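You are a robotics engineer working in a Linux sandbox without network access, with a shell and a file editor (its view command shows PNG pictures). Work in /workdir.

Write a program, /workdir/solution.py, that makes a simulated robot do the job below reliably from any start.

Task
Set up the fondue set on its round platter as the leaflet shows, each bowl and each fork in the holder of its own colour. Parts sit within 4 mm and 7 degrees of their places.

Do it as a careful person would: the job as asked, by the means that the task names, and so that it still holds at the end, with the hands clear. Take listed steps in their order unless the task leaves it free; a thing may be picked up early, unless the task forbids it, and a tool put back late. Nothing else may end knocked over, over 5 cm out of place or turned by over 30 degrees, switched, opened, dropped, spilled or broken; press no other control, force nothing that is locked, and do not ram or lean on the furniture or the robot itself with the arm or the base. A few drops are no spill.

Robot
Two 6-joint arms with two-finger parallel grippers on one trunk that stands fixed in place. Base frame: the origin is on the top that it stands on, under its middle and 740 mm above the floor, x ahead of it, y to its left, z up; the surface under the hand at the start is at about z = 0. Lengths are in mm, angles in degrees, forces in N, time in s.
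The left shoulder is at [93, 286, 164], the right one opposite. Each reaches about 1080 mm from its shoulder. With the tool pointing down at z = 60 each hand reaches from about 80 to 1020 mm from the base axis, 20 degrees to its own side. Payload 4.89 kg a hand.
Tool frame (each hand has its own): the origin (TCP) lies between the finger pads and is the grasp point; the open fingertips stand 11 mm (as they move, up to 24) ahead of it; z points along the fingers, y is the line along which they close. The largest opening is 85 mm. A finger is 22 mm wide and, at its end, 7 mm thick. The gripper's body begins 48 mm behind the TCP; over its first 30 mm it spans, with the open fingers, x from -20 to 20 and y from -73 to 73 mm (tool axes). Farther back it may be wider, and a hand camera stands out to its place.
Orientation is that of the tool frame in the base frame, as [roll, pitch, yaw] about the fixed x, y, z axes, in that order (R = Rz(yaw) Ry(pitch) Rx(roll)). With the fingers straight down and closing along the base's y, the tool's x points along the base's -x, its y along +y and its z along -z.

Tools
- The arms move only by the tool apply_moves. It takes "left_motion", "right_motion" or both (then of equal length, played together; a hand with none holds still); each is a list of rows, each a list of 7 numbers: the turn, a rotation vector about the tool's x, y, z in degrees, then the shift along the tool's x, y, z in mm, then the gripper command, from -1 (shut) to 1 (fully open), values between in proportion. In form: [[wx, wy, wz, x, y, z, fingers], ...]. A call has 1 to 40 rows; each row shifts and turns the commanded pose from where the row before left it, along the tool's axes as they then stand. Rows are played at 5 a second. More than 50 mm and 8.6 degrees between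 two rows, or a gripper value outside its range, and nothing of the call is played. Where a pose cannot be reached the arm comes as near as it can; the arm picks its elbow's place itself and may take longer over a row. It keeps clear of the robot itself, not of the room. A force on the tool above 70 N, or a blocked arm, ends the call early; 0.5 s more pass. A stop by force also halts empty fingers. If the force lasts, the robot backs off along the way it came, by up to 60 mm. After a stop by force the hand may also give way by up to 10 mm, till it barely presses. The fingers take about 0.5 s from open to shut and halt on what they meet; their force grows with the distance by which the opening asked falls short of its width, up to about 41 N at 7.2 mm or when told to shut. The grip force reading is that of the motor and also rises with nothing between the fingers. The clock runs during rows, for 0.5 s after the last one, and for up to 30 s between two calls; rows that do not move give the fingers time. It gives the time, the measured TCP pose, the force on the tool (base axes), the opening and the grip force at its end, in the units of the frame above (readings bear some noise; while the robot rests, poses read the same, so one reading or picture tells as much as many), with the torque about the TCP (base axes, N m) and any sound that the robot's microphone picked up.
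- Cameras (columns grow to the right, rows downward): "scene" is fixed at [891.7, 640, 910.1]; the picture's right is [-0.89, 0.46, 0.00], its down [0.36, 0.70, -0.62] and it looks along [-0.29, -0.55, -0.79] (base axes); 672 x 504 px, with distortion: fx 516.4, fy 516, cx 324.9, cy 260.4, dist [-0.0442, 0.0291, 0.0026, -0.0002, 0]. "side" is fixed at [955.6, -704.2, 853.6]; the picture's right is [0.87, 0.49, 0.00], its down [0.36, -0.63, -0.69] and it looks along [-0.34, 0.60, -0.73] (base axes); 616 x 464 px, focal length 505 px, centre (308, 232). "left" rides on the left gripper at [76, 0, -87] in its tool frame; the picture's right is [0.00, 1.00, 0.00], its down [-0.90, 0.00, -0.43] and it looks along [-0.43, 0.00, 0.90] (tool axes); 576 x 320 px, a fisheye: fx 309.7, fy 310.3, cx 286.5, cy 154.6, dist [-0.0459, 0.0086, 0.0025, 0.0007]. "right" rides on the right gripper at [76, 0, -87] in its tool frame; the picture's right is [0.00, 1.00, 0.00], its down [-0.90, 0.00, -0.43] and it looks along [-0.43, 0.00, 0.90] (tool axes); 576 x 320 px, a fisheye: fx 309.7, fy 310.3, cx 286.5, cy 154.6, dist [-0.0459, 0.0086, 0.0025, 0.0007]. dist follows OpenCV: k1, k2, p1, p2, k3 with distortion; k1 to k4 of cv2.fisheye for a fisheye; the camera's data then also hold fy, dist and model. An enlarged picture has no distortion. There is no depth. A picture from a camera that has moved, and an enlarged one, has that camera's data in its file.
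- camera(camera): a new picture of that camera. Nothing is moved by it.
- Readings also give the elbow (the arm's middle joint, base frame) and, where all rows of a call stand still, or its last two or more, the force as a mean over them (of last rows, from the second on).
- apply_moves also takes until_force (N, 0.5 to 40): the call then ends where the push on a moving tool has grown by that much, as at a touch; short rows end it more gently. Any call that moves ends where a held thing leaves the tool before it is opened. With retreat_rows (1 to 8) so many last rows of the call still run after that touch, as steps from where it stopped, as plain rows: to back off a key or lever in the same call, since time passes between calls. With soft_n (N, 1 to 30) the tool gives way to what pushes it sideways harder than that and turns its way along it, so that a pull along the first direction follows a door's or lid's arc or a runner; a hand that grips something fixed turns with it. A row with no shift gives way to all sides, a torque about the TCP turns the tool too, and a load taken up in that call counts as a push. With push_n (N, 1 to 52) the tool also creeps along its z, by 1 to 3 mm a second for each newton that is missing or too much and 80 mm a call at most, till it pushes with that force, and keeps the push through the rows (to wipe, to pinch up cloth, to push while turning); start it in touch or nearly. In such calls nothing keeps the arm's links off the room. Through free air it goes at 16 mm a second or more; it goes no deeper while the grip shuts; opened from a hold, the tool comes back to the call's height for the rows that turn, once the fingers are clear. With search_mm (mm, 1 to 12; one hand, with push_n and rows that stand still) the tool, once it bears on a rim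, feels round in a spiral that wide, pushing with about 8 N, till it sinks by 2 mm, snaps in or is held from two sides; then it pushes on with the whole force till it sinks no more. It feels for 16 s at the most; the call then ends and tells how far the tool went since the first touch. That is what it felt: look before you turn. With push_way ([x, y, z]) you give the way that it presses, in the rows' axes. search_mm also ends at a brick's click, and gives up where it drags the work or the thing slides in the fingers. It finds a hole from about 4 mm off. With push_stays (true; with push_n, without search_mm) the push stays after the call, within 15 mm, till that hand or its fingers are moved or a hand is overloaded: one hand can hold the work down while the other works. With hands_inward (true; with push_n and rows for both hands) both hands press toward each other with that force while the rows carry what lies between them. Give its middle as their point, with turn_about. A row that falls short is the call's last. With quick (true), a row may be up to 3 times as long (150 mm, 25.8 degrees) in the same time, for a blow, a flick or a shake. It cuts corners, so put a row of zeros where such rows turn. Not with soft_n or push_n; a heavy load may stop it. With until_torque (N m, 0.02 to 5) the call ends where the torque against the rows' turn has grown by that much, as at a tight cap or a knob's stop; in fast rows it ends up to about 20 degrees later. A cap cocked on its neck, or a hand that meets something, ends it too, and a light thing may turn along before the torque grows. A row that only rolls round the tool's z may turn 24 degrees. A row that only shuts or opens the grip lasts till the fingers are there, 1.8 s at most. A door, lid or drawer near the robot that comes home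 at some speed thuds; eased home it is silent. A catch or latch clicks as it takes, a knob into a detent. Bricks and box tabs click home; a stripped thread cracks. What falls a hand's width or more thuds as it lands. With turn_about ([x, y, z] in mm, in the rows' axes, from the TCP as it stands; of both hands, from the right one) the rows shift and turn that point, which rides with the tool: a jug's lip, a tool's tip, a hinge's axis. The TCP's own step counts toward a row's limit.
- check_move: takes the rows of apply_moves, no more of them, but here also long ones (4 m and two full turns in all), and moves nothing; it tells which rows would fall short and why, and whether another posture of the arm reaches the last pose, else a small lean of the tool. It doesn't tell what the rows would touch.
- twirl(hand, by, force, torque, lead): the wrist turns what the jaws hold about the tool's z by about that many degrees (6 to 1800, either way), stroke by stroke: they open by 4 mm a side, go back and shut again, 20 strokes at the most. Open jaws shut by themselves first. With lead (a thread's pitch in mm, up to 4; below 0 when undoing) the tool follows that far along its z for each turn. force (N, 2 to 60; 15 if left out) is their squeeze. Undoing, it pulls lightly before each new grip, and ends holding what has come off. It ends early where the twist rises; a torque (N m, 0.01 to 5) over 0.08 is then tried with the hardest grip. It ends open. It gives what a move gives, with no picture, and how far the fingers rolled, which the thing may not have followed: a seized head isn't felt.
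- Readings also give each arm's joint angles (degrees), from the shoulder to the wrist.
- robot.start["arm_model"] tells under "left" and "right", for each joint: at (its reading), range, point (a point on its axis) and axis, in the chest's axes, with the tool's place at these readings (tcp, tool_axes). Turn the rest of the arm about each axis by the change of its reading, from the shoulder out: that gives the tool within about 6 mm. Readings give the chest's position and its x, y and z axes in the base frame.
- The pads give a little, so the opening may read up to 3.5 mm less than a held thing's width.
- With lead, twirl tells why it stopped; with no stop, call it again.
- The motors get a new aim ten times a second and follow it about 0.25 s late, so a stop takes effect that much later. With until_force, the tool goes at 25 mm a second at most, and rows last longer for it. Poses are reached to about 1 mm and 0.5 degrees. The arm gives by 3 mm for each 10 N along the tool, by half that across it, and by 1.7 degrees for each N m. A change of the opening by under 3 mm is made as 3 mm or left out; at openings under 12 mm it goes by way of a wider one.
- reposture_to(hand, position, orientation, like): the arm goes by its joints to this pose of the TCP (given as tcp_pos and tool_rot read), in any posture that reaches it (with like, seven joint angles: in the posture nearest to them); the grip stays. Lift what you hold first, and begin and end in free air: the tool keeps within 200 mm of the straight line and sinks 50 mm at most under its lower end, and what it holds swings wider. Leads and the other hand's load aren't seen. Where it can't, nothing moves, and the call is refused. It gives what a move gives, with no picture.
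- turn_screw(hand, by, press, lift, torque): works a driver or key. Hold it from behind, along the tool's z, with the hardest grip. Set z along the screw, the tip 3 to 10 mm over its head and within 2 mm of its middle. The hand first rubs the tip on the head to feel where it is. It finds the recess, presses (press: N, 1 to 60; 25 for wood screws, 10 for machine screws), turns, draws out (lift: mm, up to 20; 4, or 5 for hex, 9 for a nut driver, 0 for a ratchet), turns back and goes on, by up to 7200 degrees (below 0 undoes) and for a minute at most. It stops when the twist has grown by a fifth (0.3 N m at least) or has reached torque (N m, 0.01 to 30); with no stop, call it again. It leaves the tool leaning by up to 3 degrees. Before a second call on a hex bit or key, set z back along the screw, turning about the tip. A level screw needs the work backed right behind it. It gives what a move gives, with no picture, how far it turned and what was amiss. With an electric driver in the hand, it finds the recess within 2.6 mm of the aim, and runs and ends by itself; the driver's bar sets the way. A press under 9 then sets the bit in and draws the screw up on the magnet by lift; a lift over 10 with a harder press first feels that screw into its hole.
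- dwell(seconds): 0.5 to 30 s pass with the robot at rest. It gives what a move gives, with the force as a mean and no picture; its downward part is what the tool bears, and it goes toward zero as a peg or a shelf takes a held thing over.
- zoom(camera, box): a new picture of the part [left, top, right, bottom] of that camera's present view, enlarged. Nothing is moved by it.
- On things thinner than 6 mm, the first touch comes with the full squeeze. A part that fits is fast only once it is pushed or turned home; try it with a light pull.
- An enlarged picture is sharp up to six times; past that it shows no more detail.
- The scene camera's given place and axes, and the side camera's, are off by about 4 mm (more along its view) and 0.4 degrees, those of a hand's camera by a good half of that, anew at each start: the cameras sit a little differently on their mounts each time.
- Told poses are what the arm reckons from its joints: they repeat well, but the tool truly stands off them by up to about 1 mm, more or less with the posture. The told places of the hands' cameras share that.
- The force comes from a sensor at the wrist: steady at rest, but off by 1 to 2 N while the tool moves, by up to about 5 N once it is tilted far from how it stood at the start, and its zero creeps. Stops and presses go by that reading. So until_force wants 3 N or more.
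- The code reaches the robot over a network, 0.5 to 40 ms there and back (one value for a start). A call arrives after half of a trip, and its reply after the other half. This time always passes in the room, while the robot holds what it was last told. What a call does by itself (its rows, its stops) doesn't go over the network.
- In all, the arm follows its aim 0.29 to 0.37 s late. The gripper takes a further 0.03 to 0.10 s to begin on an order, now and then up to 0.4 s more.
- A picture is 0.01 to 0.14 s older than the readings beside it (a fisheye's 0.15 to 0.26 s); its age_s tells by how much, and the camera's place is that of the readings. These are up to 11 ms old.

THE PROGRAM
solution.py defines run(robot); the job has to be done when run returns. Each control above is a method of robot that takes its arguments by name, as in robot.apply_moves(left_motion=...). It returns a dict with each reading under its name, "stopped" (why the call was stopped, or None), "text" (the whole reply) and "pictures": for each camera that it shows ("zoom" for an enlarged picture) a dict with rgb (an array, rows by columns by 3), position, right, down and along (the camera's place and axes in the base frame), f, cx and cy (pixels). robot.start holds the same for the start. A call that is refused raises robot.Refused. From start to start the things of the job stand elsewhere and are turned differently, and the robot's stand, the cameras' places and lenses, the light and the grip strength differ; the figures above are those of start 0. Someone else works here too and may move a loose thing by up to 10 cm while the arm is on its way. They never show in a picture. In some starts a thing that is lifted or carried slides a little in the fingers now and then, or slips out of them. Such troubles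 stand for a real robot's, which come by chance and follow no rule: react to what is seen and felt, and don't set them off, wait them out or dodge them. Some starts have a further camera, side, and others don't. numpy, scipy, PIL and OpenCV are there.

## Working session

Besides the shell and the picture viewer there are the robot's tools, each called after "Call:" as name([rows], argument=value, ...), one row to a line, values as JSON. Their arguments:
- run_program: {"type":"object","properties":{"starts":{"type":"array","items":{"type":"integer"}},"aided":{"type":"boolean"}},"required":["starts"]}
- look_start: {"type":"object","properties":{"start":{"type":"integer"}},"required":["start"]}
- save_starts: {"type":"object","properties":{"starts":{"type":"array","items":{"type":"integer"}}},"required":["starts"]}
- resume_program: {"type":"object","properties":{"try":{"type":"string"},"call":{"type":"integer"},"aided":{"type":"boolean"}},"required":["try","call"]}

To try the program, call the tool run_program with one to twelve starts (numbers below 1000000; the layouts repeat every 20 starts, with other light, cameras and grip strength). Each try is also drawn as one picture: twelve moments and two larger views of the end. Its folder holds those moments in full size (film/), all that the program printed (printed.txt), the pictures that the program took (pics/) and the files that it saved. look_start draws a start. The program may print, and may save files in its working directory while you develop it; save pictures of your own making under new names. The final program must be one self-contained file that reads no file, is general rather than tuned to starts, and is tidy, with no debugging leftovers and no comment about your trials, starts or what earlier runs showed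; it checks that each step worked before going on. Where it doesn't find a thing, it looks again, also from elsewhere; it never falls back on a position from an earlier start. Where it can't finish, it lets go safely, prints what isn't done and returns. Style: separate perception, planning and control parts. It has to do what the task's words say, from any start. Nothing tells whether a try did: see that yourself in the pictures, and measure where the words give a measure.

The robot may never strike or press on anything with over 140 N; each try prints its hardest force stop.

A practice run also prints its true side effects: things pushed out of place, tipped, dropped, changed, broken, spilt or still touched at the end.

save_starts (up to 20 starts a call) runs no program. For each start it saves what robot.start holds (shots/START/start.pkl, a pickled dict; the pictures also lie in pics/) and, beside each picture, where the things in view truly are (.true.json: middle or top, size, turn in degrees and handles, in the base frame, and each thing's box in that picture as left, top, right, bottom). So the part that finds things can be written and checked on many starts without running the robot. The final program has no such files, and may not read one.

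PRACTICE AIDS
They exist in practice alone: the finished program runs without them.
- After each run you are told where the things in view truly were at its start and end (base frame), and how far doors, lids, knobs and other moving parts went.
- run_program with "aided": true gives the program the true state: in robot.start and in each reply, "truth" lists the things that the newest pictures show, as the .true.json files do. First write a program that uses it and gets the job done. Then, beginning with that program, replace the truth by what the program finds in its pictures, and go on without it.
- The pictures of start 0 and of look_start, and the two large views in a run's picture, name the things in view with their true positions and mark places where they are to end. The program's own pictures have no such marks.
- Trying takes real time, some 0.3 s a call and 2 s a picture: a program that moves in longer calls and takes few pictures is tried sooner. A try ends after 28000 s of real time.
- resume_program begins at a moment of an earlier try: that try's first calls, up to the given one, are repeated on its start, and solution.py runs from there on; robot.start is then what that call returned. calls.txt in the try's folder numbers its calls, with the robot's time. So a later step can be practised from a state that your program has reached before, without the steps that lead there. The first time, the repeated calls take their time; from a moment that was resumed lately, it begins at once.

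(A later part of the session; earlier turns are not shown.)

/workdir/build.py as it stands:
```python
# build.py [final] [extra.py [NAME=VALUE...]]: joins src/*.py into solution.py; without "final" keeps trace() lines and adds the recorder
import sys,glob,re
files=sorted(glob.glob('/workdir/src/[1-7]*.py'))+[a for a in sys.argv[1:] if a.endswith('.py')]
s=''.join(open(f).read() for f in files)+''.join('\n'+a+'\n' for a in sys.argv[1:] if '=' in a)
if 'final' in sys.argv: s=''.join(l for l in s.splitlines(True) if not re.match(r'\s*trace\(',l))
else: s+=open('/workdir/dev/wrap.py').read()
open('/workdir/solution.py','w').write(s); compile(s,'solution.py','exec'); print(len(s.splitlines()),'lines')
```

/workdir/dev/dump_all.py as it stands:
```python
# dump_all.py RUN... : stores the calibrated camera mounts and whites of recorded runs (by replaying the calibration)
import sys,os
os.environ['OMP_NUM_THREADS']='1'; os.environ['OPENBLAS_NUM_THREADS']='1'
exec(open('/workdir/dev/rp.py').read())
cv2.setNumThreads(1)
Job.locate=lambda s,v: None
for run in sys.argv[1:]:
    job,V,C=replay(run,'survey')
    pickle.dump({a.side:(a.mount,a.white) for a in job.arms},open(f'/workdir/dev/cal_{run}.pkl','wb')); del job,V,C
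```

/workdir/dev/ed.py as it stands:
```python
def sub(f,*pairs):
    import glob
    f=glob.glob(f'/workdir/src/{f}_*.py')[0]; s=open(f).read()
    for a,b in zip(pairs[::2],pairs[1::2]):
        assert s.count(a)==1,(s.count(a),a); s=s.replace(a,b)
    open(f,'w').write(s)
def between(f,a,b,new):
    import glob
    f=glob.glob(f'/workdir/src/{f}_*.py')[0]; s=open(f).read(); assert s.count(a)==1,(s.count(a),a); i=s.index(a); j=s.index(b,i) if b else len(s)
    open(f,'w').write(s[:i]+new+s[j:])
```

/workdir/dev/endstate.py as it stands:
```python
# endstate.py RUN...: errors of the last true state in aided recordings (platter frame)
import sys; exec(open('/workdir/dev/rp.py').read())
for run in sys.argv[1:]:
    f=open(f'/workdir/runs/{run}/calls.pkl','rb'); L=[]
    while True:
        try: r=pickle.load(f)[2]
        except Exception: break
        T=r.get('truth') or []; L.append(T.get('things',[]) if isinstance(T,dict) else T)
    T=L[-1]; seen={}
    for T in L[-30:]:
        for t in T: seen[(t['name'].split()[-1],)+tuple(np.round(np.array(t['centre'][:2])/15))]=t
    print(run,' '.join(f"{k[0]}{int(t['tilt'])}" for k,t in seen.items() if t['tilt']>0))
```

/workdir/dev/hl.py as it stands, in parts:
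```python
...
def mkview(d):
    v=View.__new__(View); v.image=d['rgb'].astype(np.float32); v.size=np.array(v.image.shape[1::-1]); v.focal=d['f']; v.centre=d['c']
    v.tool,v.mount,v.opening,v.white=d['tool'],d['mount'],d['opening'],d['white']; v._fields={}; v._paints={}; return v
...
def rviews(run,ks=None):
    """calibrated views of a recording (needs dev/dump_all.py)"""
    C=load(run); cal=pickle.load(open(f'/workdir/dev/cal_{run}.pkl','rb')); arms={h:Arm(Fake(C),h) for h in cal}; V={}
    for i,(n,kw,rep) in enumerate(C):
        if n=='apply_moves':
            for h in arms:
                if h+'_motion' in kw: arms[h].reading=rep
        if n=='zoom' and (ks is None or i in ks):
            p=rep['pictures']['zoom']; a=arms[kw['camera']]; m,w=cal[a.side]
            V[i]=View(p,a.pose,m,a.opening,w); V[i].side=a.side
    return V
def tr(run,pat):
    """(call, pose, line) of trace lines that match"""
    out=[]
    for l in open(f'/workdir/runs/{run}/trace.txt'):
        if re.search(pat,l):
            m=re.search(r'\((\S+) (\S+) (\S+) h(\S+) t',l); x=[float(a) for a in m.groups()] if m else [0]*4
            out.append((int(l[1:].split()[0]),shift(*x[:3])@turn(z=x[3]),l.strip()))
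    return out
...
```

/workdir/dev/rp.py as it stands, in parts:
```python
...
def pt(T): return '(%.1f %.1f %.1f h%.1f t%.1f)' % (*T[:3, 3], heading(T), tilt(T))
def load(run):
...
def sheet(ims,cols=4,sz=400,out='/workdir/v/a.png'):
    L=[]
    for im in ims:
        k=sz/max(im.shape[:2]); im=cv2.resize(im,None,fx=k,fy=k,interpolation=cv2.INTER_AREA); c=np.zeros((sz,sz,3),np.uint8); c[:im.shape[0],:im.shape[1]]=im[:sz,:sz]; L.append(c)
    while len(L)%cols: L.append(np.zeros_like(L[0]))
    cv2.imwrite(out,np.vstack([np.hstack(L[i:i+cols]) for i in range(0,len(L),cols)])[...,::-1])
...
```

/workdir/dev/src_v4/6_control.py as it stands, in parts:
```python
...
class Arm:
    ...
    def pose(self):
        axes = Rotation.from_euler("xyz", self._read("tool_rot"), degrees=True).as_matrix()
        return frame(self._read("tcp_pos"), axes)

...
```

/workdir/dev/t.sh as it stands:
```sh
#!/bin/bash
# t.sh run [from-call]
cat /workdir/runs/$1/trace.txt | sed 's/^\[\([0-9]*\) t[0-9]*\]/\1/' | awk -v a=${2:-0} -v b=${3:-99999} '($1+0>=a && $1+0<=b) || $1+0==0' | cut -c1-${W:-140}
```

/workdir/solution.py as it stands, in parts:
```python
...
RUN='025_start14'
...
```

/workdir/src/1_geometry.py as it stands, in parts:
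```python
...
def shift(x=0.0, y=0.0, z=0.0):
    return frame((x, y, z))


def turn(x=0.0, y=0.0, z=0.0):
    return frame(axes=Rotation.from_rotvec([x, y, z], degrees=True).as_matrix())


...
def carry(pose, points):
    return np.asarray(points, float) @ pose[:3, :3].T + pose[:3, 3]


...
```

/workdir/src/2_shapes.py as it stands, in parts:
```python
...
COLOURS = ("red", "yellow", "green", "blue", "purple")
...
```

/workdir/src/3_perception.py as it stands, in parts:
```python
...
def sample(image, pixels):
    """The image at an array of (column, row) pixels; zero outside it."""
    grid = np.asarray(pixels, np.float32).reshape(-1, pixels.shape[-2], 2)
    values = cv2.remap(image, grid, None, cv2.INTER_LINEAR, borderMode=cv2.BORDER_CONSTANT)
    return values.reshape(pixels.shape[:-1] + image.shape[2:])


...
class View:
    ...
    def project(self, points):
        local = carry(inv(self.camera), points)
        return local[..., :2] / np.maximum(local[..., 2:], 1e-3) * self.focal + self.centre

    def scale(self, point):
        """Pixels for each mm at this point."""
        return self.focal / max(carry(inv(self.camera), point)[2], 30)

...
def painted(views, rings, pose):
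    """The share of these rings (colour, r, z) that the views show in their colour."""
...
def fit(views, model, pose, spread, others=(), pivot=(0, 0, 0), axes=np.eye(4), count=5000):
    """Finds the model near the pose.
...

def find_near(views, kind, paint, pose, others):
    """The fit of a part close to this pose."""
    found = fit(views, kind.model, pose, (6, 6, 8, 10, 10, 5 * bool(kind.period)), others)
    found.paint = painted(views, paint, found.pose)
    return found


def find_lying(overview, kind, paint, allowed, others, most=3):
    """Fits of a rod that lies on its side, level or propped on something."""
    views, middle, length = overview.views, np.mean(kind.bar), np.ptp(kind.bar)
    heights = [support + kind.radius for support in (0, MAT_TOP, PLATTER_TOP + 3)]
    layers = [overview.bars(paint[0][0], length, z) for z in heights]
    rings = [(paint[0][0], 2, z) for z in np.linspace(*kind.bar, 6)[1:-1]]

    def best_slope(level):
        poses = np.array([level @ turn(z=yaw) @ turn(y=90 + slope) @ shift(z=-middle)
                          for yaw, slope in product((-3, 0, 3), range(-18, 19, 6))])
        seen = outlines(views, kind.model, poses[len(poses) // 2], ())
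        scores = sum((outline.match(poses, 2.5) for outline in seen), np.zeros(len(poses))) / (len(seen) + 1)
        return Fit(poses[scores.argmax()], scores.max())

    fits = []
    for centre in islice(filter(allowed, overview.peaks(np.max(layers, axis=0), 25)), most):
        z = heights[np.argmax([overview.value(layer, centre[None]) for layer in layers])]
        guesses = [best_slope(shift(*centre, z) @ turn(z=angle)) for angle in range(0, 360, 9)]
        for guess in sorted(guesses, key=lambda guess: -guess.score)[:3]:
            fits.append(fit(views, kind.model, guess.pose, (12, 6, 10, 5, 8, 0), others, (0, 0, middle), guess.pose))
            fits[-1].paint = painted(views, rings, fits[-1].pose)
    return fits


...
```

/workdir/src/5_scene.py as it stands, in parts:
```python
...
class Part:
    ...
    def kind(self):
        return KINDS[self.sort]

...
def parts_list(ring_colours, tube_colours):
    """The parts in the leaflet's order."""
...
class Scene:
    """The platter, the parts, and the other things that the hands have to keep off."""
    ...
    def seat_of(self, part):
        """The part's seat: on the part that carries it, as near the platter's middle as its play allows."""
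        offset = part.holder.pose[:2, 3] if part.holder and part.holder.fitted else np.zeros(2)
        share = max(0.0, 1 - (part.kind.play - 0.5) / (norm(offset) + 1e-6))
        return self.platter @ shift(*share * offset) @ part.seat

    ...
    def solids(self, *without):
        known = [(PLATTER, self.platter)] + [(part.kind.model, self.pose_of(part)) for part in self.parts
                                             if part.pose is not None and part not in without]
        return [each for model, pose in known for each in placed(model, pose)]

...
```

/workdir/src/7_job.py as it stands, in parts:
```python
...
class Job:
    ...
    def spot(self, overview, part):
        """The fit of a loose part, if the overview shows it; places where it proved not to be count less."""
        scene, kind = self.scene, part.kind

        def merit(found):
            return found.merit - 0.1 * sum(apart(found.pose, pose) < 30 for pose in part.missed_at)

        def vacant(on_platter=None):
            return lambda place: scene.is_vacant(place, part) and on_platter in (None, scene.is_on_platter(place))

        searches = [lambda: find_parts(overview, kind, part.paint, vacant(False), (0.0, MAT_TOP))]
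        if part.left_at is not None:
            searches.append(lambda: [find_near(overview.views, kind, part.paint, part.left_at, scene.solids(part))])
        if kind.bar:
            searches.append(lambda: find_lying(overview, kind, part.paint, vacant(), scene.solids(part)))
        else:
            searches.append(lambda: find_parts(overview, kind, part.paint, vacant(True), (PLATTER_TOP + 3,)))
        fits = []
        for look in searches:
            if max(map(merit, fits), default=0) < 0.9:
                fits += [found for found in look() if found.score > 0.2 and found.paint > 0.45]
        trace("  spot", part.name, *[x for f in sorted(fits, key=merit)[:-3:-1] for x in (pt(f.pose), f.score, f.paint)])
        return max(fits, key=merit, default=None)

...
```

Call:
resume_program(try="025_start14", call=329, aided=true)

```text
start 14: the program ran to its end; ended at 1190 s after 284 calls; force stops 0; side effects: none; picture: runs/029_start14/film.png
truly, at the start (base frame, mm): fondue platter middle [573.0, 8.0, 41.0], turned 88.0 degrees; burner cup middle [423.0, -208.0, 29.0], turned 90.0 degrees; fuel gel tin middle [510.0, -205.0, 23.0], turned 90.0 degrees; burner crown middle [729.0, -386.0, 15.0], turned -104.0 degrees; trivet leg middle [680.0, 292.0, 59.0], turned 90.0 degrees; trivet leg middle [680.0, 338.0, 59.0], turned 90.0 degrees; trivet leg middle [680.0, 384.0, 59.0], turned 90.0 degrees; trivet ring middle [633.0, -255.0, 17.0], turned 90.0 degrees; fondue pan middle [475.0, -365.0, 48.0], turned 135.0 degrees; splash guard middle [465.0, 355.0, 25.0], turned 90.0 degrees; sauce bowl middle [507.0, 214.0, 30.0], turned 90.0 degrees; fondue fork middle [629.0, 442.0, 119.0], turned 90.0 degrees; sauce bowl middle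 [585.0, 379.0, 30.0], turned 103.0 degrees; fondue fork middle [553.0, 442.0, 119.0], turned 90.0 degrees; sauce bowl middle [680.0, 214.0, 30.0], turned 90.0 degrees; fondue fork middle [705.0, 442.0, 119.0], turned 90.0 degrees
truly, at the end (base frame, mm): fondue platter middle [573.0, 8.0, 41.0], turned 88.0 degrees; burner cup middle [573.0, 8.0, 39.0], turned 102.0 degrees; burner crown middle [574.0, 7.0, 58.0], turned -64.0 degrees; trivet leg middle [504.0, 10.0, 69.0], turned 103.0 degrees; trivet leg middle [604.0, -52.0, 69.0], turned -17.0 degrees; trivet leg middle [609.0, 66.0, 69.0], turned -77.0 degrees; trivet ring middle [570.0, 8.0, 109.0], turned 87.0 degrees; fondue pan middle [572.0, 7.0, 144.0], turned -92.0 degrees; splash guard middle [572.0, 9.0, 186.0], turned 59.0 degrees; sauce bowl middle [455.0, 13.0, 40.0], turned 88.0 degrees; fondue fork middle [461.0, -57.0, 129.0], turned -39.0 degrees; sauce bowl middle [531.0, -103.0, 40.0], turned 128.0 degrees; fondue fork middle [609.0, -119.0, 130.0], turned 120.0 degrees; sauce bowl middle [665.0, -65.0, 40.0], turned 97.0 degrees; fondue fork middle [701.0, 9.0, 130.0], turned 58.0 degrees; sauce bowl middle [671.0, 73.0, 40.0], turned 139.0 degrees
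yellow fork: it does not sit in its place
red fork: it does not sit in its place
The fondue set is complete.
calls 284 sim 1190.4 cpu 85
```

```bash
cd /workdir; W=150 sh dev/t.sh 029_start14 | grep -vE "there|free|platter|at grip|lifted|confirm" | head -90; python3 dev/endstate.py 029_start14
```

```text
30 stock (572.5 8.0 -0.0 h-2.3 t0.0) 0.38
30   spot yellow fork (560.2 442.0 7.6 h0.0 t0.0) 0.36 0.99
30   spot red fork (637.1 442.0 11.1 h0.0 t0.0) 0.42 0.99
30   spot green fork (715.5 442.6 4.9 h-0.0 t0.0) 0.42 0.98 (249.1 565.9 11.0 h-0.0 t0.0) 0.29 0.79
30   spot purple fork (675.3 442.1 11.5 h0.0 t0.0) 0.42 0.99
30   spot blue fork (598.7 442.1 7.2 h-0.0 t0.0) 0.41 0.99
32 grip yellow fork (560.2 442.0 204.2 h0.0 t0.0) 0.0
36 inspect yellow fork (541.9 441.6 12.4 h0.0 t5.1) [49.5 64.7] 0.99
36 grip yellow fork (559.3 441.8 208.2 h0.0 t5.1) -5.0
41 seat (606.0 -112.8 218.4 h-44.3 t0.1) 0.0
44   held fork [-1.6 -0.   0.8] 0.5
47     gap True [-0.8  0.8 -1.3]
53   verify (3.9 0.2 0.3 h0.0 t7.8) 0.36 0.02
53 MISHAP yellow fork it does not sit in its place
83 stock (572.6 7.8 0.5 h-2.4 t0.0) 0.37
83   spot yellow fork (768.4 185.7 -25.4 h-99.2 t72.3) 0.23 0.46
83   spot red fork (637.4 442.1 11.4 h0.0 t0.0) 0.42 0.99
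83   spot green fork (715.3 441.3 7.3 h-0.0 t0.0) 0.44 0.98
83   spot purple fork (677.1 441.7 5.1 h0.0 t0.0) 0.49 0.98
83   spot blue fork (599.5 442.0 10.5 h0.0 t0.0) 0.47 0.99
85 grip red fork (637.4 442.1 208.0 h0.0 t0.0) 0.0
89 inspect red fork (617.9 442.1 12.3 h-0.0 t5.1) [53.6 63.6] 0.99
89 grip red fork (635.3 442.0 208.1 h-0.0 t5.1) -5.0
94 seat (467.8 -62.2 218.7 h-56.3 t0.3) 0.0
98   held fork [-1.6  0.   0.8] 0.42
101     gap True [-0.1  0.9 -0.6]
107   verify (3.2 -0.1 0.2 h0.0 t7.1) 0.44 0.98
107 MISHAP red fork it does not sit in its place
138 stock (572.5 7.9 -0.1 h-2.4 t0.0) 0.37
138   spot yellow fork (604.8 -110.5 21.3 h-44.3 t7.5) 0.33 0.99
138   spot red fork (469.2 -65.3 21.6 h-56.4 t7.0) 0.41 0.98
138   spot green fork (710.4 440.8 13.9 h0.0 t0.0) 0.39 0.98 (716.3 444.9 4.0 h-0.0 t0.0) 0.37 0.98
138   spot purple fork (674.2 442.5 8.6 h-0.0 t0.0) 0.44 0.99
138   spot blue fork (599.0 443.0 7.2 h-0.0 t0.0) 0.42 0.99
140 grip green fork (710.4 440.8 210.4 h0.0 t0.0) 0.0
144 inspect green fork (694.4 441.7 11.5 h0.0 t5.1) [48.  50.9] 0.99
144 grip green fork (711.8 442.0 207.3 h0.0 t5.1) -5.0
149 seat (699.5 2.1 218.6 h-32.4 t0.1) 0.0
152   held fork [-0.7  0.   0.6] 0.33
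155     gap True [ 0.1  0.  -1.9]
162   verify (-1.5 0.6 0.0 h0.0 t2.9) 0.54 0.98
162 grip purple fork (674.2 442.5 205.2 h-0.0 t0.0) 0.0
166 inspect purple fork (655.9 441.9 12.5 h0.0 t5.1) [51.6 59.3] 0.99
166 grip purple fork (673.3 441.9 208.3 h0.0 t5.1) -5.0
171 seat (472.7 86.6 218.9 h-37.9 t0.1) 0.0
174   held fork [1.  0.  1.2] 0.41
177     gap True [ 0.6 -0.7 -1. ]
184   verify (-0.9 -0.0 0.2 h0.0 t3.2) 0.56 0.98
184 grip blue fork (599.0 443.0 203.8 h-0.0 t0.0) 0.0
188 inspect blue fork (580.7 441.7 10.6 h0.0 t5.0) [55.7 65.4] 0.99
188 grip blue fork (598.0 441.9 206.4 h0.0 t5.0) -5.0
193 seat (615.7 126.6 218.6 h-35.0 t0.2) 0.0
196   held fork [-0.  -0.   0.2] 0.38
199     gap True [ 0.7  0.3 -2.1]
206   verify (-1.7 0.3 0.0 h0.0 t3.2) 0.53 0.98
208 grip yellow fork (623.8 -127.6 216.2 h-44.3 t7.5) 0.37
212 inspect yellow fork (603.8 -109.9 22.1 h-44.3 t7.7) [52.9 47.7] 0.84
212 grip yellow fork (623.5 -127.5 216.9 h-44.3 t7.7) -4.62
217 seat (606.2 -113.3 219.0 h30.8 t0.1) 0.0
220   held fork [-0.  -0.   0.8] 0.36
223     gap True [-0.6 -0.2 -1.1]
230   verify (-2.2 -0.5 0.0 h-0.0 t2.9) 0.51 0.98
230 grip red fork (455.6 -45.6 216.8 h123.6 t7.0) 0.45
234 inspect red fork (470.3 -65.6 21.6 h-56.4 t7.3) [53.6 58.6] 0.99
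234 grip red fork (455.5 -45.3 216.5 h123.6 t7.3) -4.53
239 seat (467.5 -61.9 218.5 h48.4 t0.3) 0.0
242   held fork [-0.3  0.   0.2] 0.39
245     gap True [-0.8 -0.7 -1.1]
252   verify (1.3 0.7 0.1 h-0.0 t4.4) 0.52 0.98
282 stock (572.4 7.9 0.1 h-2.4 t0.0) 0.37
029_start14 fork4 fork3 fork3
```

```bash
cd /workdir && cat > /tmp/e.py <<'E'
exec(open('/workdir/dev/ed.py').read())
between(3,'def find_near(','def find_lying(','''def find_near(views, kind, paint, pose, others):
    """Fits of a part at this pose and close to it."""
    spin = 5 * bool(kind.period)
    fits = [fit(views, kind.model, pose, spread, others, (0, 0, kind.depth / 2), count=9000)
            for spread in ((2, 2, 1, 8, 8, spin), (6, 6, 8, 10, 10, spin))]
    for found in fits:
        found.paint = painted(views, paint, found.pose)
    return fits


''')
sub(7,'''lambda: [find_near(overview.views, kind, part.paint, part.left_at, scene.solids(part))])''','''lambda: find_near(overview.views, kind, part.paint, part.left_at, scene.solids(part)))''',
'''if found.score > 0.2 and found.paint > 0.45]''','''if found.score > 0.2 and found.paint > 0.45 and found.pose[2, 3] > -10]''')
E
python3 /tmp/e.py; cp dev/cal_025_start14.pkl dev/cal_029_start14.pkl; cat > /tmp/a.py <<'E'
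exec(open('/workdir/dev/hl.py').read())
sc=Scene(); sc.platter=shift(572.5,7.9)@turn(z=-2.4)
sc.parts=parts_list(['red', 'yellow', 'green', 'blue', 'purple'], ['green', 'blue', 'purple', 'red', 'yellow'])
for p in sc.parts[:14]: p.pose,p.fitted=p.seat,True
for rng,names in ((range(55,84),['yellow']),(range(109,139),['yellow','red']),(range(254,283),COLOURS)):
    V=list(rviews('029_start14',set(rng)).values())
    for p in sc.parts[14:]:
        if p.colour in names:
            print(len(V),p.name,[(pt(inv(sc.seat_of(p))@f.pose),round(f.score,2),round(f.paint,2),len(f.scores)) for f in find_near(V,p.kind,p.paint,sc.seat_of(p),sc.solids(p))])
E
python3 /tmp/a.py
```

```text
Traceback (most recent call last):
  File "/tmp/a.py", line 6, in <module>
    V=list(rviews('029_start14',set(rng)).values())
           ~~~~~~^^^^^^^^^^^^^^^^^^^^^^^^
  File "<string>", line 12, in rviews
  File "/workdir/src/6_control.py", line 23, in __init__
    self.lens = robot.start["pictures"][side]
                ~~~~~~~~~~~~~~~~~~~~~~~^^^^^^
KeyError: 'left'
```

```bash
cd /workdir && python3 - <<'E'
s=open('/workdir/dev/hl.py').read()
s=s.replace("    C=load(run); cal=pickle","    C=load(run)\n    if 'left' not in C[0][2].get('pictures',{}): C[0][2].update({k:v for k,v in pickle.load(open('/workdir/shots/0/start.pkl','rb')).items() if k in('pictures','arm_model')})\n    cal=pickle")
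open('/workdir/dev/hl.py','w').write(s)
E
python3 /tmp/a.py
```

```text
12 yellow fork [('(-2.5 -2.3 0.3 h0.2 t7.5)', np.float64(0.44), 0.99, 2), ('(-2.4 -2.3 0.3 h0.2 t7.5)', np.float64(0.44), 0.99, 2)]
12 red fork [('(0.4 3.8 0.0 h-0.0 t7.0)', np.float64(0.4), 0.99, 4), ('(0.6 4.1 -0.6 h-0.0 t7.1)', np.float64(0.41), 0.98, 4)]
12 yellow fork [('(-3.3 -0.9 -0.0 h0.2 t7.5)', np.float64(0.32), 0.99, 5), ('(-3.4 -0.8 -0.7 h0.2 t7.5)', np.float64(0.33), 0.99, 5)]
12 green fork [('(-1.3 0.3 -0.2 h0.0 t3.5)', np.float64(0.46), 0.99, 2), ('(-1.4 1.2 -0.7 h0.0 t3.3)', np.float64(0.48), 0.99, 2)]
12 blue fork [('(-0.2 1.2 -0.1 h-0.0 t3.4)', np.float64(0.38), 0.99, 2), ('(1.3 1.8 3.4 h-0.0 t2.8)', np.float64(0.39), 0.99, 2)]
12 purple fork [('(-0.1 0.1 0.2 h0.0 t3.4)', np.float64(0.34), 0.99, 4), ('(-0.2 -0.3 0.9 h0.0 t3.2)', np.float64(0.34), 0.99, 4)]
12 red fork [('(-0.0 0.9 -0.0 h-0.1 t4.4)', np.float64(0.38), 0.98, 4), ('(-0.5 0.2 -0.1 h-0.1 t4.2)', np.float64(0.38), 0.98, 4)]
12 yellow fork [('(0.6 -1.3 -0.1 h0.0 t3.1)', np.float64(0.37), 0.99, 2), ('(1.3 -2.7 -0.7 h0.0 t3.0)', np.float64(0.42), 0.99, 2)]
```

```bash
cd /workdir && rm -rf dev/src_v5 && cp -r src dev/src_v5 && python3 build.py final && md5sum solution.py
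```

```text
1783 lines
208c8c244a318ca59ed023aae1dd705e  solution.py
```

Call:
run_program(starts=[116,117,118,119,121,125])

```text
start 116: the program ran to its end; ended at 933 s after 472 calls; force stops 0; side effects: none; picture: runs/030_start116/film.png
truly, at the start (base frame, mm): fondue platter middle [530.0, 5.0, 41.0], turned 90.0 degrees; burner cup middle [426.0, -216.0, 29.0], turned 92.0 degrees; fuel gel tin middle [513.0, -211.0, 23.0], turned 92.0 degrees; burner crown middle [695.0, -399.0, 20.0], turned -125.0 degrees; trivet leg middle [681.0, 299.0, 59.0], turned 91.0 degrees; trivet leg middle [680.0, 345.0, 59.0], turned 91.0 degrees; trivet leg middle [680.0, 391.0, 59.0], turned 91.0 degrees; trivet ring middle [638.0, -257.0, 17.0], turned 92.0 degrees; fondue pan middle [483.0, -372.0, 48.0], turned 137.0 degrees; splash guard middle [465.0, 359.0, 25.0], turned 91.0 degrees; sauce bowl middle [509.0, 219.0, 30.0], turned 91.0 degrees; fondue fork middle [627.0, 448.0, 119.0], turned 91.0 degrees; sauce bowl middle [629.0, 388.0, 30.0], turned 88.0 degrees; fondue fork middle [551.0, 447.0, 119.0], turned 91.0 degrees; sauce bowl middle [682.0, 221.0, 30.0], turned 91.0 degrees; fondue fork middle [703.0, 449.0, 119.0], turned 91.0 degrees
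truly, at the end (base frame, mm): fondue platter middle [530.0, 5.0, 41.0], turned 90.0 degrees; burner cup middle [530.0, 5.0, 39.0], turned 62.0 degrees; fuel gel tin middle [530.0, 5.0, 37.0], turned 107.0 degrees; burner crown middle [530.0, 4.0, 58.0], turned -80.0 degrees; trivet leg middle [462.0, 5.0, 69.0], turned 106.0 degrees; trivet leg middle [564.0, -54.0, 69.0], turned -14.0 degrees; trivet leg middle [564.0, 64.0, 69.0], turned -119.0 degrees; trivet ring middle [528.0, 5.0, 109.0], turned 90.0 degrees; fondue pan middle [530.0, 5.0, 144.0], turned -90.0 degrees; splash guard middle [531.0, 5.0, 186.0], turned 60.0 degrees; sauce bowl middle [412.0, 5.0, 40.0], turned 91.0 degrees; fondue fork middle [422.0, -73.0, 130.0], turned 37.0 degrees; sauce bowl middle [494.0, -108.0, 40.0], turned 100.0 degrees; fondue fork middle [562.0, -121.0, 129.0], turned 50.0 degrees; sauce bowl middle [626.0, -64.0, 40.0], turned 100.0 degrees; fondue fork middle [659.0, 10.0, 130.0], turned 61.0 degrees
The fondue set is complete.

start 117: the program ran to its end; ended at 950 s after 486 calls; force stops 0; side effects: none; picture: runs/030_start117/film.png
truly, at the start (base frame, mm): fondue platter middle [538.0, 0.0, 41.0], turned 92.0 degrees; burner cup middle [423.0, -208.0, 29.0], turned 90.0 degrees; fuel gel tin middle [510.0, -205.0, 23.0], turned 90.0 degrees; burner crown middle [728.0, -397.0, 16.0], turned -45.0 degrees; trivet leg middle [680.0, 292.0, 59.0], turned 90.0 degrees; trivet leg middle [680.0, 338.0, 59.0], turned 90.0 degrees; trivet leg middle [680.0, 384.0, 59.0], turned 90.0 degrees; trivet ring middle [633.0, -255.0, 17.0], turned 90.0 degrees; fondue pan middle [475.0, -365.0, 48.0], turned 135.0 degrees; splash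 guard middle [465.0, 355.0, 25.0], turned 90.0 degrees; sauce bowl middle [507.0, 214.0, 30.0], turned 90.0 degrees; fondue fork middle [629.0, 442.0, 119.0], turned 90.0 degrees; sauce bowl middle [626.0, 385.0, 30.0], turned -93.0 degrees; fondue fork middle [553.0, 442.0, 119.0], turned 90.0 degrees; sauce bowl middle [680.0, 214.0, 30.0], turned 90.0 degrees; fondue fork middle [705.0, 442.0, 119.0], turned 90.0 degrees
truly, at the end (base frame, mm): fondue platter middle [538.0, 0.0, 41.0], turned 92.0 degrees; burner cup middle [539.0, 0.0, 39.0], turned 92.0 degrees; fuel gel tin middle [538.0, 0.0, 37.0], turned 33.0 degrees; burner crown middle [538.0, 0.0, 58.0], turned 32.0 degrees; trivet leg middle [470.0, -1.0, 69.0], turned 107.0 degrees; trivet leg middle [574.0, -58.0, 69.0], turned -15.0 degrees; trivet leg middle [571.0, 60.0, 69.0], turned -85.0 degrees; trivet ring middle [536.0, 0.0, 109.0], turned 91.0 degrees; fondue pan middle [539.0, 0.0, 144.0], turned -88.0 degrees; splash guard middle [537.0, -1.0, 186.0], turned 60.0 degrees; sauce bowl middle [421.0, -3.0, 40.0], turned 91.0 degrees; fondue fork middle [433.0, -80.0, 130.0], turned 38.0 degrees; sauce bowl middle [504.0, -113.0, 40.0], turned -80.0 degrees; fondue fork middle [576.0, -122.0, 130.0], turned 50.0 degrees; sauce bowl middle [636.0, -66.0, 40.0], turned 101.0 degrees; fondue fork middle [666.0, 10.0, 130.0], turned 62.0 degrees
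The fondue set is complete.

start 118: the program ran to its end; ended at 1109 s after 554 calls; force stops 0; side effects: none; picture: runs/030_start118/film.png
truly, at the start (base frame, mm): fondue platter middle [530.0, 5.0, 41.0], turned 90.0 degrees; burner cup middle [423.0, -208.0, 29.0], turned 90.0 degrees; fuel gel tin middle [510.0, -205.0, 23.0], turned 90.0 degrees; burner crown middle [692.0, -427.0, 20.0], turned -148.0 degrees; trivet leg middle [675.0, 306.0, 59.0], turned 92.0 degrees; trivet leg middle [673.0, 352.0, 59.0], turned 92.0 degrees; trivet leg middle [671.0, 398.0, 59.0], turned 92.0 degrees; trivet ring middle [633.0, -255.0, 17.0], turned 90.0 degrees; fondue pan middle [474.0, -447.0, 48.0], turned 99.0 degrees; splash guard middle [457.0, 360.0, 25.0], turned 92.0 degrees; sauce bowl middle [505.0, 221.0, 30.0], turned 92.0 degrees; fondue fork middle [617.0, 454.0, 119.0], turned 92.0 degrees; sauce bowl middle [591.0, 316.0, 30.0], turned 92.0 degrees; fondue fork middle [541.0, 451.0, 119.0], turned 92.0 degrees; sauce bowl middle [678.0, 228.0, 30.0], turned 92.0 degrees; fondue fork middle [693.0, 457.0, 119.0], turned 92.0 degrees
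truly, at the end (base frame, mm): fondue platter middle [530.0, 5.0, 41.0], turned 90.0 degrees; burner cup middle [529.0, 5.0, 39.0], turned 75.0 degrees; fuel gel tin middle [530.0, 6.0, 37.0], turned 109.0 degrees; burner crown middle [529.0, 6.0, 58.0], turned -102.0 degrees; trivet leg middle [462.0, 5.0, 69.0], turned 108.0 degrees; trivet leg middle [564.0, -54.0, 69.0], turned -12.0 degrees; trivet leg middle [564.0, 64.0, 69.0], turned -72.0 degrees; trivet ring middle [528.0, 5.0, 109.0], turned 90.0 degrees; fondue pan middle [530.0, 5.0, 144.0], turned 91.0 degrees; splash guard middle [530.0, 4.0, 186.0], turned 62.0 degrees; sauce bowl middle [412.0, 5.0, 40.0], turned 92.0 degrees; fondue fork middle [423.0, -72.0, 130.0], turned 39.0 degrees; sauce bowl middle [494.0, -107.0, 40.0], turned 39.0 degrees; fondue fork middle [564.0, -119.0, 130.0], turned 53.0 degrees; sauce bowl middle [625.0, -64.0, 40.0], turned 101.0 degrees; fondue fork middle [658.0, 11.0, 130.0], turned 62.0 degrees
trivet: it is no longer between the fingers
trivet: the right hand fell short by 363 mm (stopped in row 4 (right hand): the held thing left the tool; the commanded pose is now the measured one)
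The fondue set is complete.

start 119: the program ran to its end; ended at 1652 s after 842 calls; force stops 0; side effects: none; picture: runs/030_start119/film.png
truly, at the start (base frame, mm): fondue platter middle [542.0, 8.0, 41.0], turned 88.0 degrees; burner cup middle [423.0, -208.0, 29.0], turned 90.0 degrees; fuel gel tin middle [510.0, -205.0, 23.0], turned 90.0 degrees; burner crown middle [727.0, -386.0, 16.0], turned -135.0 degrees; trivet leg middle [680.0, 292.0, 59.0], turned 90.0 degrees; trivet leg middle [680.0, 338.0, 59.0], turned 90.0 degrees; trivet leg middle [680.0, 384.0, 59.0], turned 90.0 degrees; trivet ring middle [633.0, -255.0, 17.0], turned 90.0 degrees; fondue pan middle [475.0, -365.0, 48.0], turned 135.0 degrees; splash guard middle [465.0, 355.0, 25.0], turned 90.0 degrees; sauce bowl middle [507.0, 214.0, 30.0], turned 90.0 degrees; fondue fork middle [629.0, 442.0, 119.0], turned 90.0 degrees; sauce bowl middle [597.0, 305.0, 30.0], turned 90.0 degrees; fondue fork middle [553.0, 442.0, 119.0], turned 90.0 degrees; sauce bowl middle [680.0, 214.0, 30.0], turned 90.0 degrees; fondue fork middle [705.0, 442.0, 119.0], turned 90.0 degrees
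truly, at the end (base frame, mm): fondue platter middle [542.0, 8.0, 41.0], turned 88.0 degrees; burner cup middle [542.0, 7.0, 39.0], turned 103.0 degrees; fuel gel tin middle [541.0, 7.0, 37.0], turned 108.0 degrees; burner crown middle [542.0, 7.0, 58.0], turned -94.0 degrees; trivet leg middle [474.0, 10.0, 69.0], turned 103.0 degrees; trivet leg middle [574.0, -53.0, 69.0], turned -17.0 degrees; trivet leg middle [578.0, 65.0, 69.0], turned -77.0 degrees; trivet ring middle [540.0, 8.0, 109.0], turned 87.0 degrees; fondue pan middle [541.0, 7.0, 144.0], turned -92.0 degrees; splash guard middle [542.0, 7.0, 186.0], turned 57.0 degrees; sauce bowl middle [425.0, 12.0, 40.0], turned 87.0 degrees; fondue fork middle [434.0, -101.0, 11.0], turned 37.0 degrees; sauce bowl middle [501.0, -103.0, 40.0], turned 42.0 degrees; fondue fork middle [570.0, -118.0, 129.0], turned 47.0 degrees; sauce bowl middle [635.0, -65.0, 40.0], turned 98.0 degrees; fondue fork middle [671.0, 9.0, 130.0], turned 58.0 degrees
red fork: it does not sit in its place
blue fork: it does not sit in its place
red fork: there is no room to take hold of it
red fork: there is no room to take hold of it
red fork: there is no room to take hold of it
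red fork: there is no room to take hold of it
red fork: there is no room to take hold of it
Not done: red fork

start 121: the program ran to its end; ended at 1015 s after 522 calls; force stops 0; side effects: none; picture: runs/030_start121/film.png
truly, at the start (base frame, mm): fondue platter middle [530.0, 5.0, 41.0], turned 90.0 degrees; burner cup middle [423.0, -208.0, 29.0], turned 90.0 degrees; fuel gel tin middle [510.0, -205.0, 23.0], turned 90.0 degrees; burner crown middle [675.0, -410.0, 20.0], turned 90.0 degrees; trivet leg middle [680.0, 292.0, 59.0], turned 90.0 degrees; trivet leg middle [680.0, 338.0, 59.0], turned 90.0 degrees; trivet leg middle [680.0, 384.0, 59.0], turned 90.0 degrees; trivet ring middle [633.0, -255.0, 17.0], turned 90.0 degrees; fondue pan middle [475.0, -365.0, 48.0], turned 135.0 degrees; splash guard middle [465.0, 355.0, 25.0], turned 90.0 degrees; sauce bowl middle [507.0, 214.0, 30.0], turned 90.0 degrees; fondue fork middle [629.0, 442.0, 119.0], turned 90.0 degrees; sauce bowl middle [596.0, 383.0, 30.0], turned -7.0 degrees; fondue fork middle [553.0, 442.0, 119.0], turned 90.0 degrees; sauce bowl middle [680.0, 214.0, 30.0], turned 90.0 degrees; fondue fork middle [705.0, 442.0, 119.0], turned 90.0 degrees
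truly, at the end (base frame, mm): fondue platter middle [530.0, 5.0, 41.0], turned 90.0 degrees; burner cup middle [530.0, 5.0, 39.0], turned 60.0 degrees; fuel gel tin middle [531.0, 6.0, 37.0], turned 110.0 degrees; burner crown middle [530.0, 5.0, 58.0], turned 135.0 degrees; trivet leg middle [462.0, 5.0, 69.0], turned 105.0 degrees; trivet leg middle [564.0, -54.0, 69.0], turned -15.0 degrees; trivet leg middle [564.0, 64.0, 69.0], turned -75.0 degrees; trivet ring middle [528.0, 6.0, 109.0], turned 90.0 degrees; fondue pan middle [530.0, 5.0, 144.0], turned -90.0 degrees; splash guard middle [530.0, 6.0, 186.0], turned 58.0 degrees; sauce bowl middle [413.0, 4.0, 40.0], turned 90.0 degrees; fondue fork middle [424.0, -72.0, 130.0], turned 36.0 degrees; sauce bowl middle [494.0, -108.0, 40.0], turned 4.0 degrees; fondue fork middle [564.0, -119.0, 130.0], turned 48.0 degrees; sauce bowl middle [625.0, -64.0, 40.0], turned 100.0 degrees; fondue fork middle [659.0, 11.0, 130.0], turned 60.0 degrees
red fork: it does not sit in its place
The fondue set is complete.

start 125: the program ran to its end; ended at 1095 s after 570 calls; force stops 0; side effects: none; picture: runs/030_start125/film.png
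truly, at the start (base frame, mm): fondue platter middle [539.0, 5.0, 41.0], turned 89.0 degrees; burner cup middle [423.0, -208.0, 29.0], turned 90.0 degrees; fuel gel tin middle [510.0, -205.0, 23.0], turned 90.0 degrees; burner crown middle [724.0, -419.0, 17.0], turned -45.0 degrees; trivet leg middle [680.0, 292.0, 59.0], turned 90.0 degrees; trivet leg middle [680.0, 338.0, 59.0], turned 90.0 degrees; trivet leg middle [680.0, 384.0, 59.0], turned 90.0 degrees; trivet ring middle [633.0, -255.0, 17.0], turned 90.0 degrees; fondue pan middle [475.0, -365.0, 48.0], turned 135.0 degrees; splash guard middle [465.0, 355.0, 25.0], turned 90.0 degrees; sauce bowl middle [507.0, 214.0, 30.0], turned 90.0 degrees; fondue fork middle [629.0, 442.0, 119.0], turned 90.0 degrees; sauce bowl middle [629.0, 302.0, 30.0], turned 87.0 degrees; fondue fork middle [553.0, 442.0, 119.0], turned 90.0 degrees; sauce bowl middle [680.0, 214.0, 30.0], turned 90.0 degrees; fondue fork middle [705.0, 442.0, 119.0], turned 90.0 degrees
truly, at the end (base frame, mm): fondue platter middle [539.0, 5.0, 41.0], turned 89.0 degrees; burner cup middle [539.0, 6.0, 39.0], turned 89.0 degrees; fuel gel tin middle [539.0, 6.0, 37.0], turned 32.0 degrees; burner crown middle [539.0, 6.0, 58.0], turned 17.0 degrees; trivet leg middle [471.0, 7.0, 69.0], turned 104.0 degrees; trivet leg middle [572.0, -54.0, 69.0], turned -16.0 degrees; trivet leg middle [573.0, 64.0, 69.0], turned -91.0 degrees; trivet ring middle [537.0, 6.0, 109.0], turned 89.0 degrees; fondue pan middle [538.0, 5.0, 144.0], turned -91.0 degrees; splash guard middle [537.0, 5.0, 186.0], turned 57.0 degrees; sauce bowl middle [421.0, 8.0, 40.0], turned 88.0 degrees; fondue fork middle [429.0, -63.0, 129.0], turned -27.0 degrees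; sauce bowl middle [501.0, -106.0, 40.0], turned 143.0 degrees; fondue fork middle [571.0, -119.0, 130.0], turned 47.0 degrees; sauce bowl middle [634.0, -66.0, 40.0], turned 99.0 degrees; fondue fork middle [667.0, 9.0, 130.0], turned 52.0 degrees
trivet: it is no longer between the fingers
red fork: it does not sit in its place
The fondue set is complete.
```

```bash
cd /workdir; ls runs/030_start119/pics | wc -l; ls runs/030_start119/pics | sed -n '1,6p'; awk '{print $1,$3}' runs/030_start119/calls.txt | sed -n 345,400p | tr '\n' ' '; cat runs/030_start119/pics/$(ls runs/030_start119/pics | grep json | sed -n 100p)
```

```text
624
000_left.json
000_left.png
000_right.json
000_right.png
000_scene.json
000_scene.png
345 s 346 s 347 s 348 s 349 s 350 s 351 s 352 s 353 s 354 s 355 s 356 s 357 s 358 s 359 s 360 s 361 s 362 s 363 s 364 s 365 s 366 s 367 s 368 s 369 s 370 s 371 s 372 s 373 s 374 s 375 s 376 s 377 s 378 s 379 s 380 s 381 s 382 s 383 s 384 s 385 s 386 s 387 s 388 s 389 s 390 s 391 s 392 s 393 s 394 s 395 s 396 s 397 s 398 s 399 s 400 s {"position": [564.5, 67.8, 169.4], "right": [-0.0713, 0.9975, -0.0028], "down": [0.9, 0.0657, 0.431], "along": [0.4301, 0.0282, -0.9023], "f": 764.7, "cx": 279.9, "cy": 163.1, "age_s": 0.214}
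```

```bash
cd /workdir && cat > dev/pics.py <<'E'
# pics.py RUN a b [cols] [size]: lists / draws the zoom pictures of a final (unrecorded) run, by picture number
import sys,json; exec(open('/workdir/dev/rp.py').read())
run=sys.argv[1]; fs=sorted(glob.glob(f'/workdir/runs/{run}/pics/*_zoom.png'),key=lambda f:int(f.split('/')[-1].split('_')[0]))
num=lambda f:int(f.split('/')[-1].split('_')[0])
if sys.argv[2]=='list':
    print(' '.join('%d:%s'%(num(f),','.join('%d'%x for x in json.load(open(f[:-3]+'json'))['position'])) for f in fs if int(sys.argv[3])<=num(f)<=int(sys.argv[4])))
else:
    ks=[int(k) for k in sys.argv[2].split(',')]; ims=[]
    for f in fs:
        if num(f) in ks: im=cv2.imread(f)[...,::-1].copy(); cv2.putText(im,str(num(f)),(3,22),0,.8,(255,255,0),2); ims.append(im)
    sheet(ims,int(sys.argv[3]),int(sys.argv[4]))
E
python3 dev/pics.py 030_start119 list 335 440;  echo; python3 dev/pics.py 030_start121 list 335 440; echo; python3 dev/pics.py 030_start125 list 380 470
```

```text
336:372,-363,163 340:614,-71,283 341:614,-71,283 347:610,-72,354 348:610,-72,354 353:351,280,246 355:382,339,206 358:383,337,136 362:460,36,322 363:460,36,322 369:463,37,373 370:463,37,373 373:471,363,398 375:485,442,358 378:492,443,301 382:525,-60,384 383:525,-60,384 393:511,-70,376 394:511,-70,376 396:548,364,400 398:563,442,360 401:568,443,300 407:396,0,381 408:396,0,381 413:403,-12,407 414:403,-12,407 419:402,-10,407 420:402,-10,407 426:404,-13,407 427:404,-13,407 432:405,-10,406 433:405,-10,406 438:401,-12,406 439:401,-12,406

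336:371,-364,163 340:604,-73,284 341:604,-73,284 347:601,-71,354 348:601,-71,354 353:353,280,246 355:382,337,206 358:383,337,135 362:450,31,319 363:450,31,319 367:450,35,321 368:450,35,321 373:447,35,318 374:447,35,318 380:446,35,369 381:446,35,369 383:470,364,397 385:486,441,357 388:494,441,300 393:513,-64,384 394:513,-64,384 403:504,-75,375 404:504,-75,375 406:548,363,399 408:564,442,360 412:571,441,303 417:382,-7,385 418:382,-7,385 428:374,-17,378 429:374,-17,378 435:492,460,470 437:370,459,470 439:370,200,469

380:610,-71,285 381:610,-71,285 387:608,-70,354 388:608,-70,354 393:351,278,247 395:380,337,208 398:382,337,135 402:457,32,320 403:457,32,320 409:457,34,372 410:457,34,372 413:471,364,401 415:485,441,361 418:493,442,300 422:518,-64,383 423:518,-64,383 433:509,-74,377 434:509,-74,377 436:545,363,402 438:561,441,362 441:567,442,302 446:392,-5,384 447:392,-5,384 457:379,-13,378 458:379,-13,378 464:505,364,470 466:384,365,470 468:384,104,470 470:504,105,470
```

```bash
cd /workdir && python3 dev/pics.py 030_start119 list 440 520; python3 dev/pics.py 030_start119 398,401,407,413,419,426,432,438,444,450 5 320
```

```text
445:409,-15,404 446:409,-15,404 450:399,-1,379 451:399,-1,379 456:404,-19,400 457:404,-19,400 463:410,-13,399 464:410,-13,399 469:402,-13,399 470:402,-13,399 474:401,-10,376 475:401,-10,376 485:396,-20,384 486:396,-20,384 492:491,460,469 494:370,460,470 496:370,200,470 498:490,200,471 500:600,201,470 502:602,460,470 507:491,-460,470 509:371,-461,471 511:372,-200,471 514:492,-200,471 516:601,-199,470 518:602,-462,471
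```

View /workdir/v/a.png

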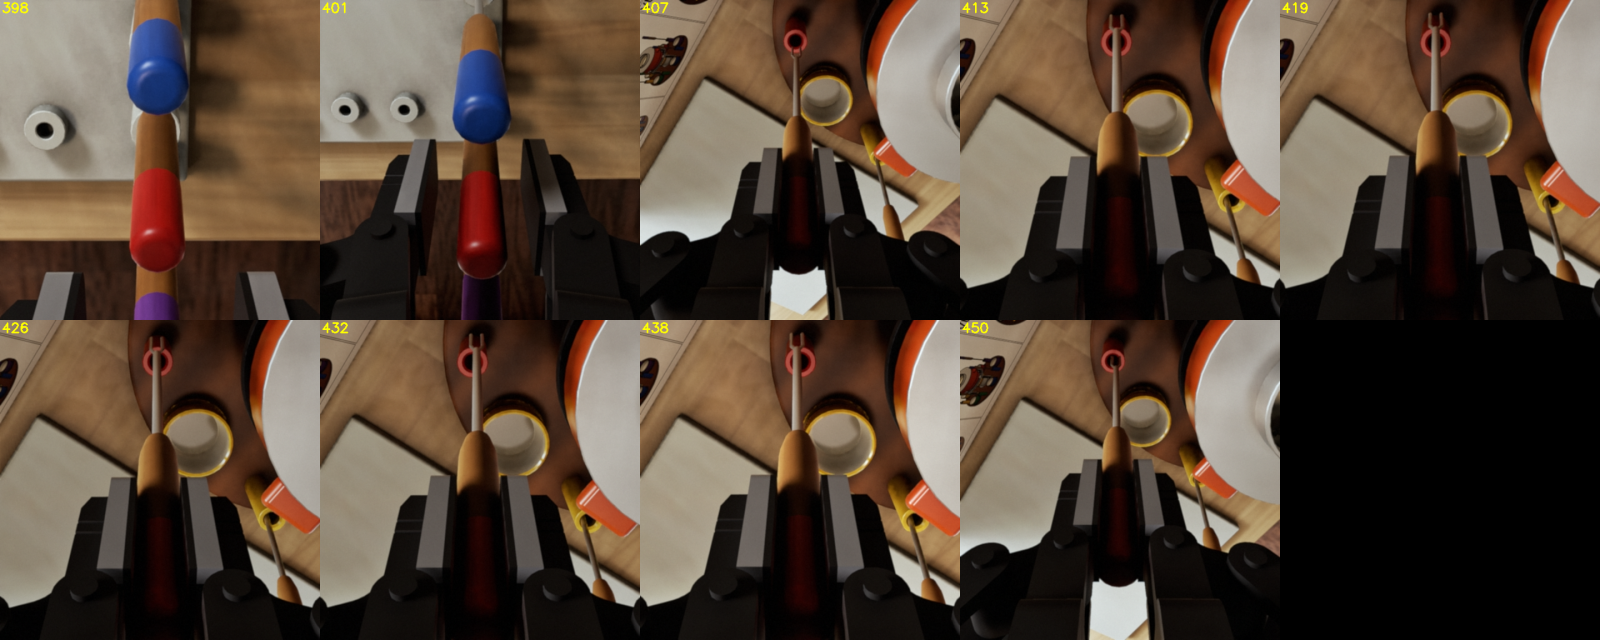

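```bash
cd /workdir && cat > /tmp/a.py <<'E'
exec(open('/workdir/dev/hl.py').read())
import json,os
ims=[]
for s in (6,8,10,13,14,15):
    run=f'025_start{s}'
    if not os.path.exists(f'dev/cal_{run}.pkl'): continue
E
(for s in 6 8 10; do python3 dev/dump_all.py 025_start$s >/dev/null 2>&1; done) & (for s in 13 15; do python3 dev/dump_all.py 025_start$s >/dev/null 2>&1; done); wait
cat > dev/dump_forks.py <<'E'
exec(open('/workdir/dev/hl.py').read())
out=[]
for run in [f'025_start{s}' for s in (6,8,10,13,14,15)]+[f'022_start{s}' for s in (1,2,4,5,11,12)]:
    hs=[n for n,_,l in tr(run,'inspect .* fork')]
    seats=[n for n,_,l in tr(run,r'\] seat ') if n>hs[0]]
    looks=[min(n for n,_,l in tr(run,'held') if n>s) for s in seats]
    V=rviews(run,{n-1 for n in looks})
    for n in looks:
        v=V[n-1]; out.append(dict(run=run,n=n,rgb=v.rgb,f=v.focal,c=v.centre,tool=v.tool,mount=v.mount,opening=v.opening,white=v.white))
pickle.dump(out,open('/workdir/dev/fork_hover.pkl','wb')); print(len(out))
E
python3 dev/dump_forks.py; cat > /tmp/a.py <<'E'
exec(open('/workdir/dev/hl.py').read())
D=pickle.load(open('/workdir/dev/fork_hover.pkl','rb')); ims=[]
for d in D:
    v=mkview(d); y,z=np.meshgrid(np.arange(-16,16,.25),np.arange(-25,75,.6))
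    P=carry(v.tool,np.dstack([0*y,y,196-z]))
    ims.append(np.uint8(sample(v.image,v.project(P))))
while len(ims)%12: ims.append(ims[0]*0)
cv2.imwrite('/workdir/v/a.png',np.vstack([np.hstack(ims[i:i+12]) for i in range(0,len(ims),12)])[...,::-1]); print(v.focal,v.size,v.scale(P[0,0]))
E
python3 /tmp/a.py
```

```text
Traceback (most recent call last):
  File "/workdir/dev/dump_forks.py", line 6, in <module>
    looks=[min(n for n,_,l in tr(run,'held') if n>s) for s in seats]
                              ~~^^^^^^^^^^^^
  File "<string>", line 28, in tr
ValueError: could not convert string to float: 'left'
Traceback (most recent call last):
  File "/tmp/a.py", line 2, in <module>
    D=pickle.load(open('/workdir/dev/fork_hover.pkl','rb')); ims=[]
                  ~~~~^^^^^^^^^^^^^^^^^^^^^^^^^^^^^^^^^^^^
FileNotFoundError: [Errno 2] No such file or directory: '/workdir/dev/fork_hover.pkl'
```

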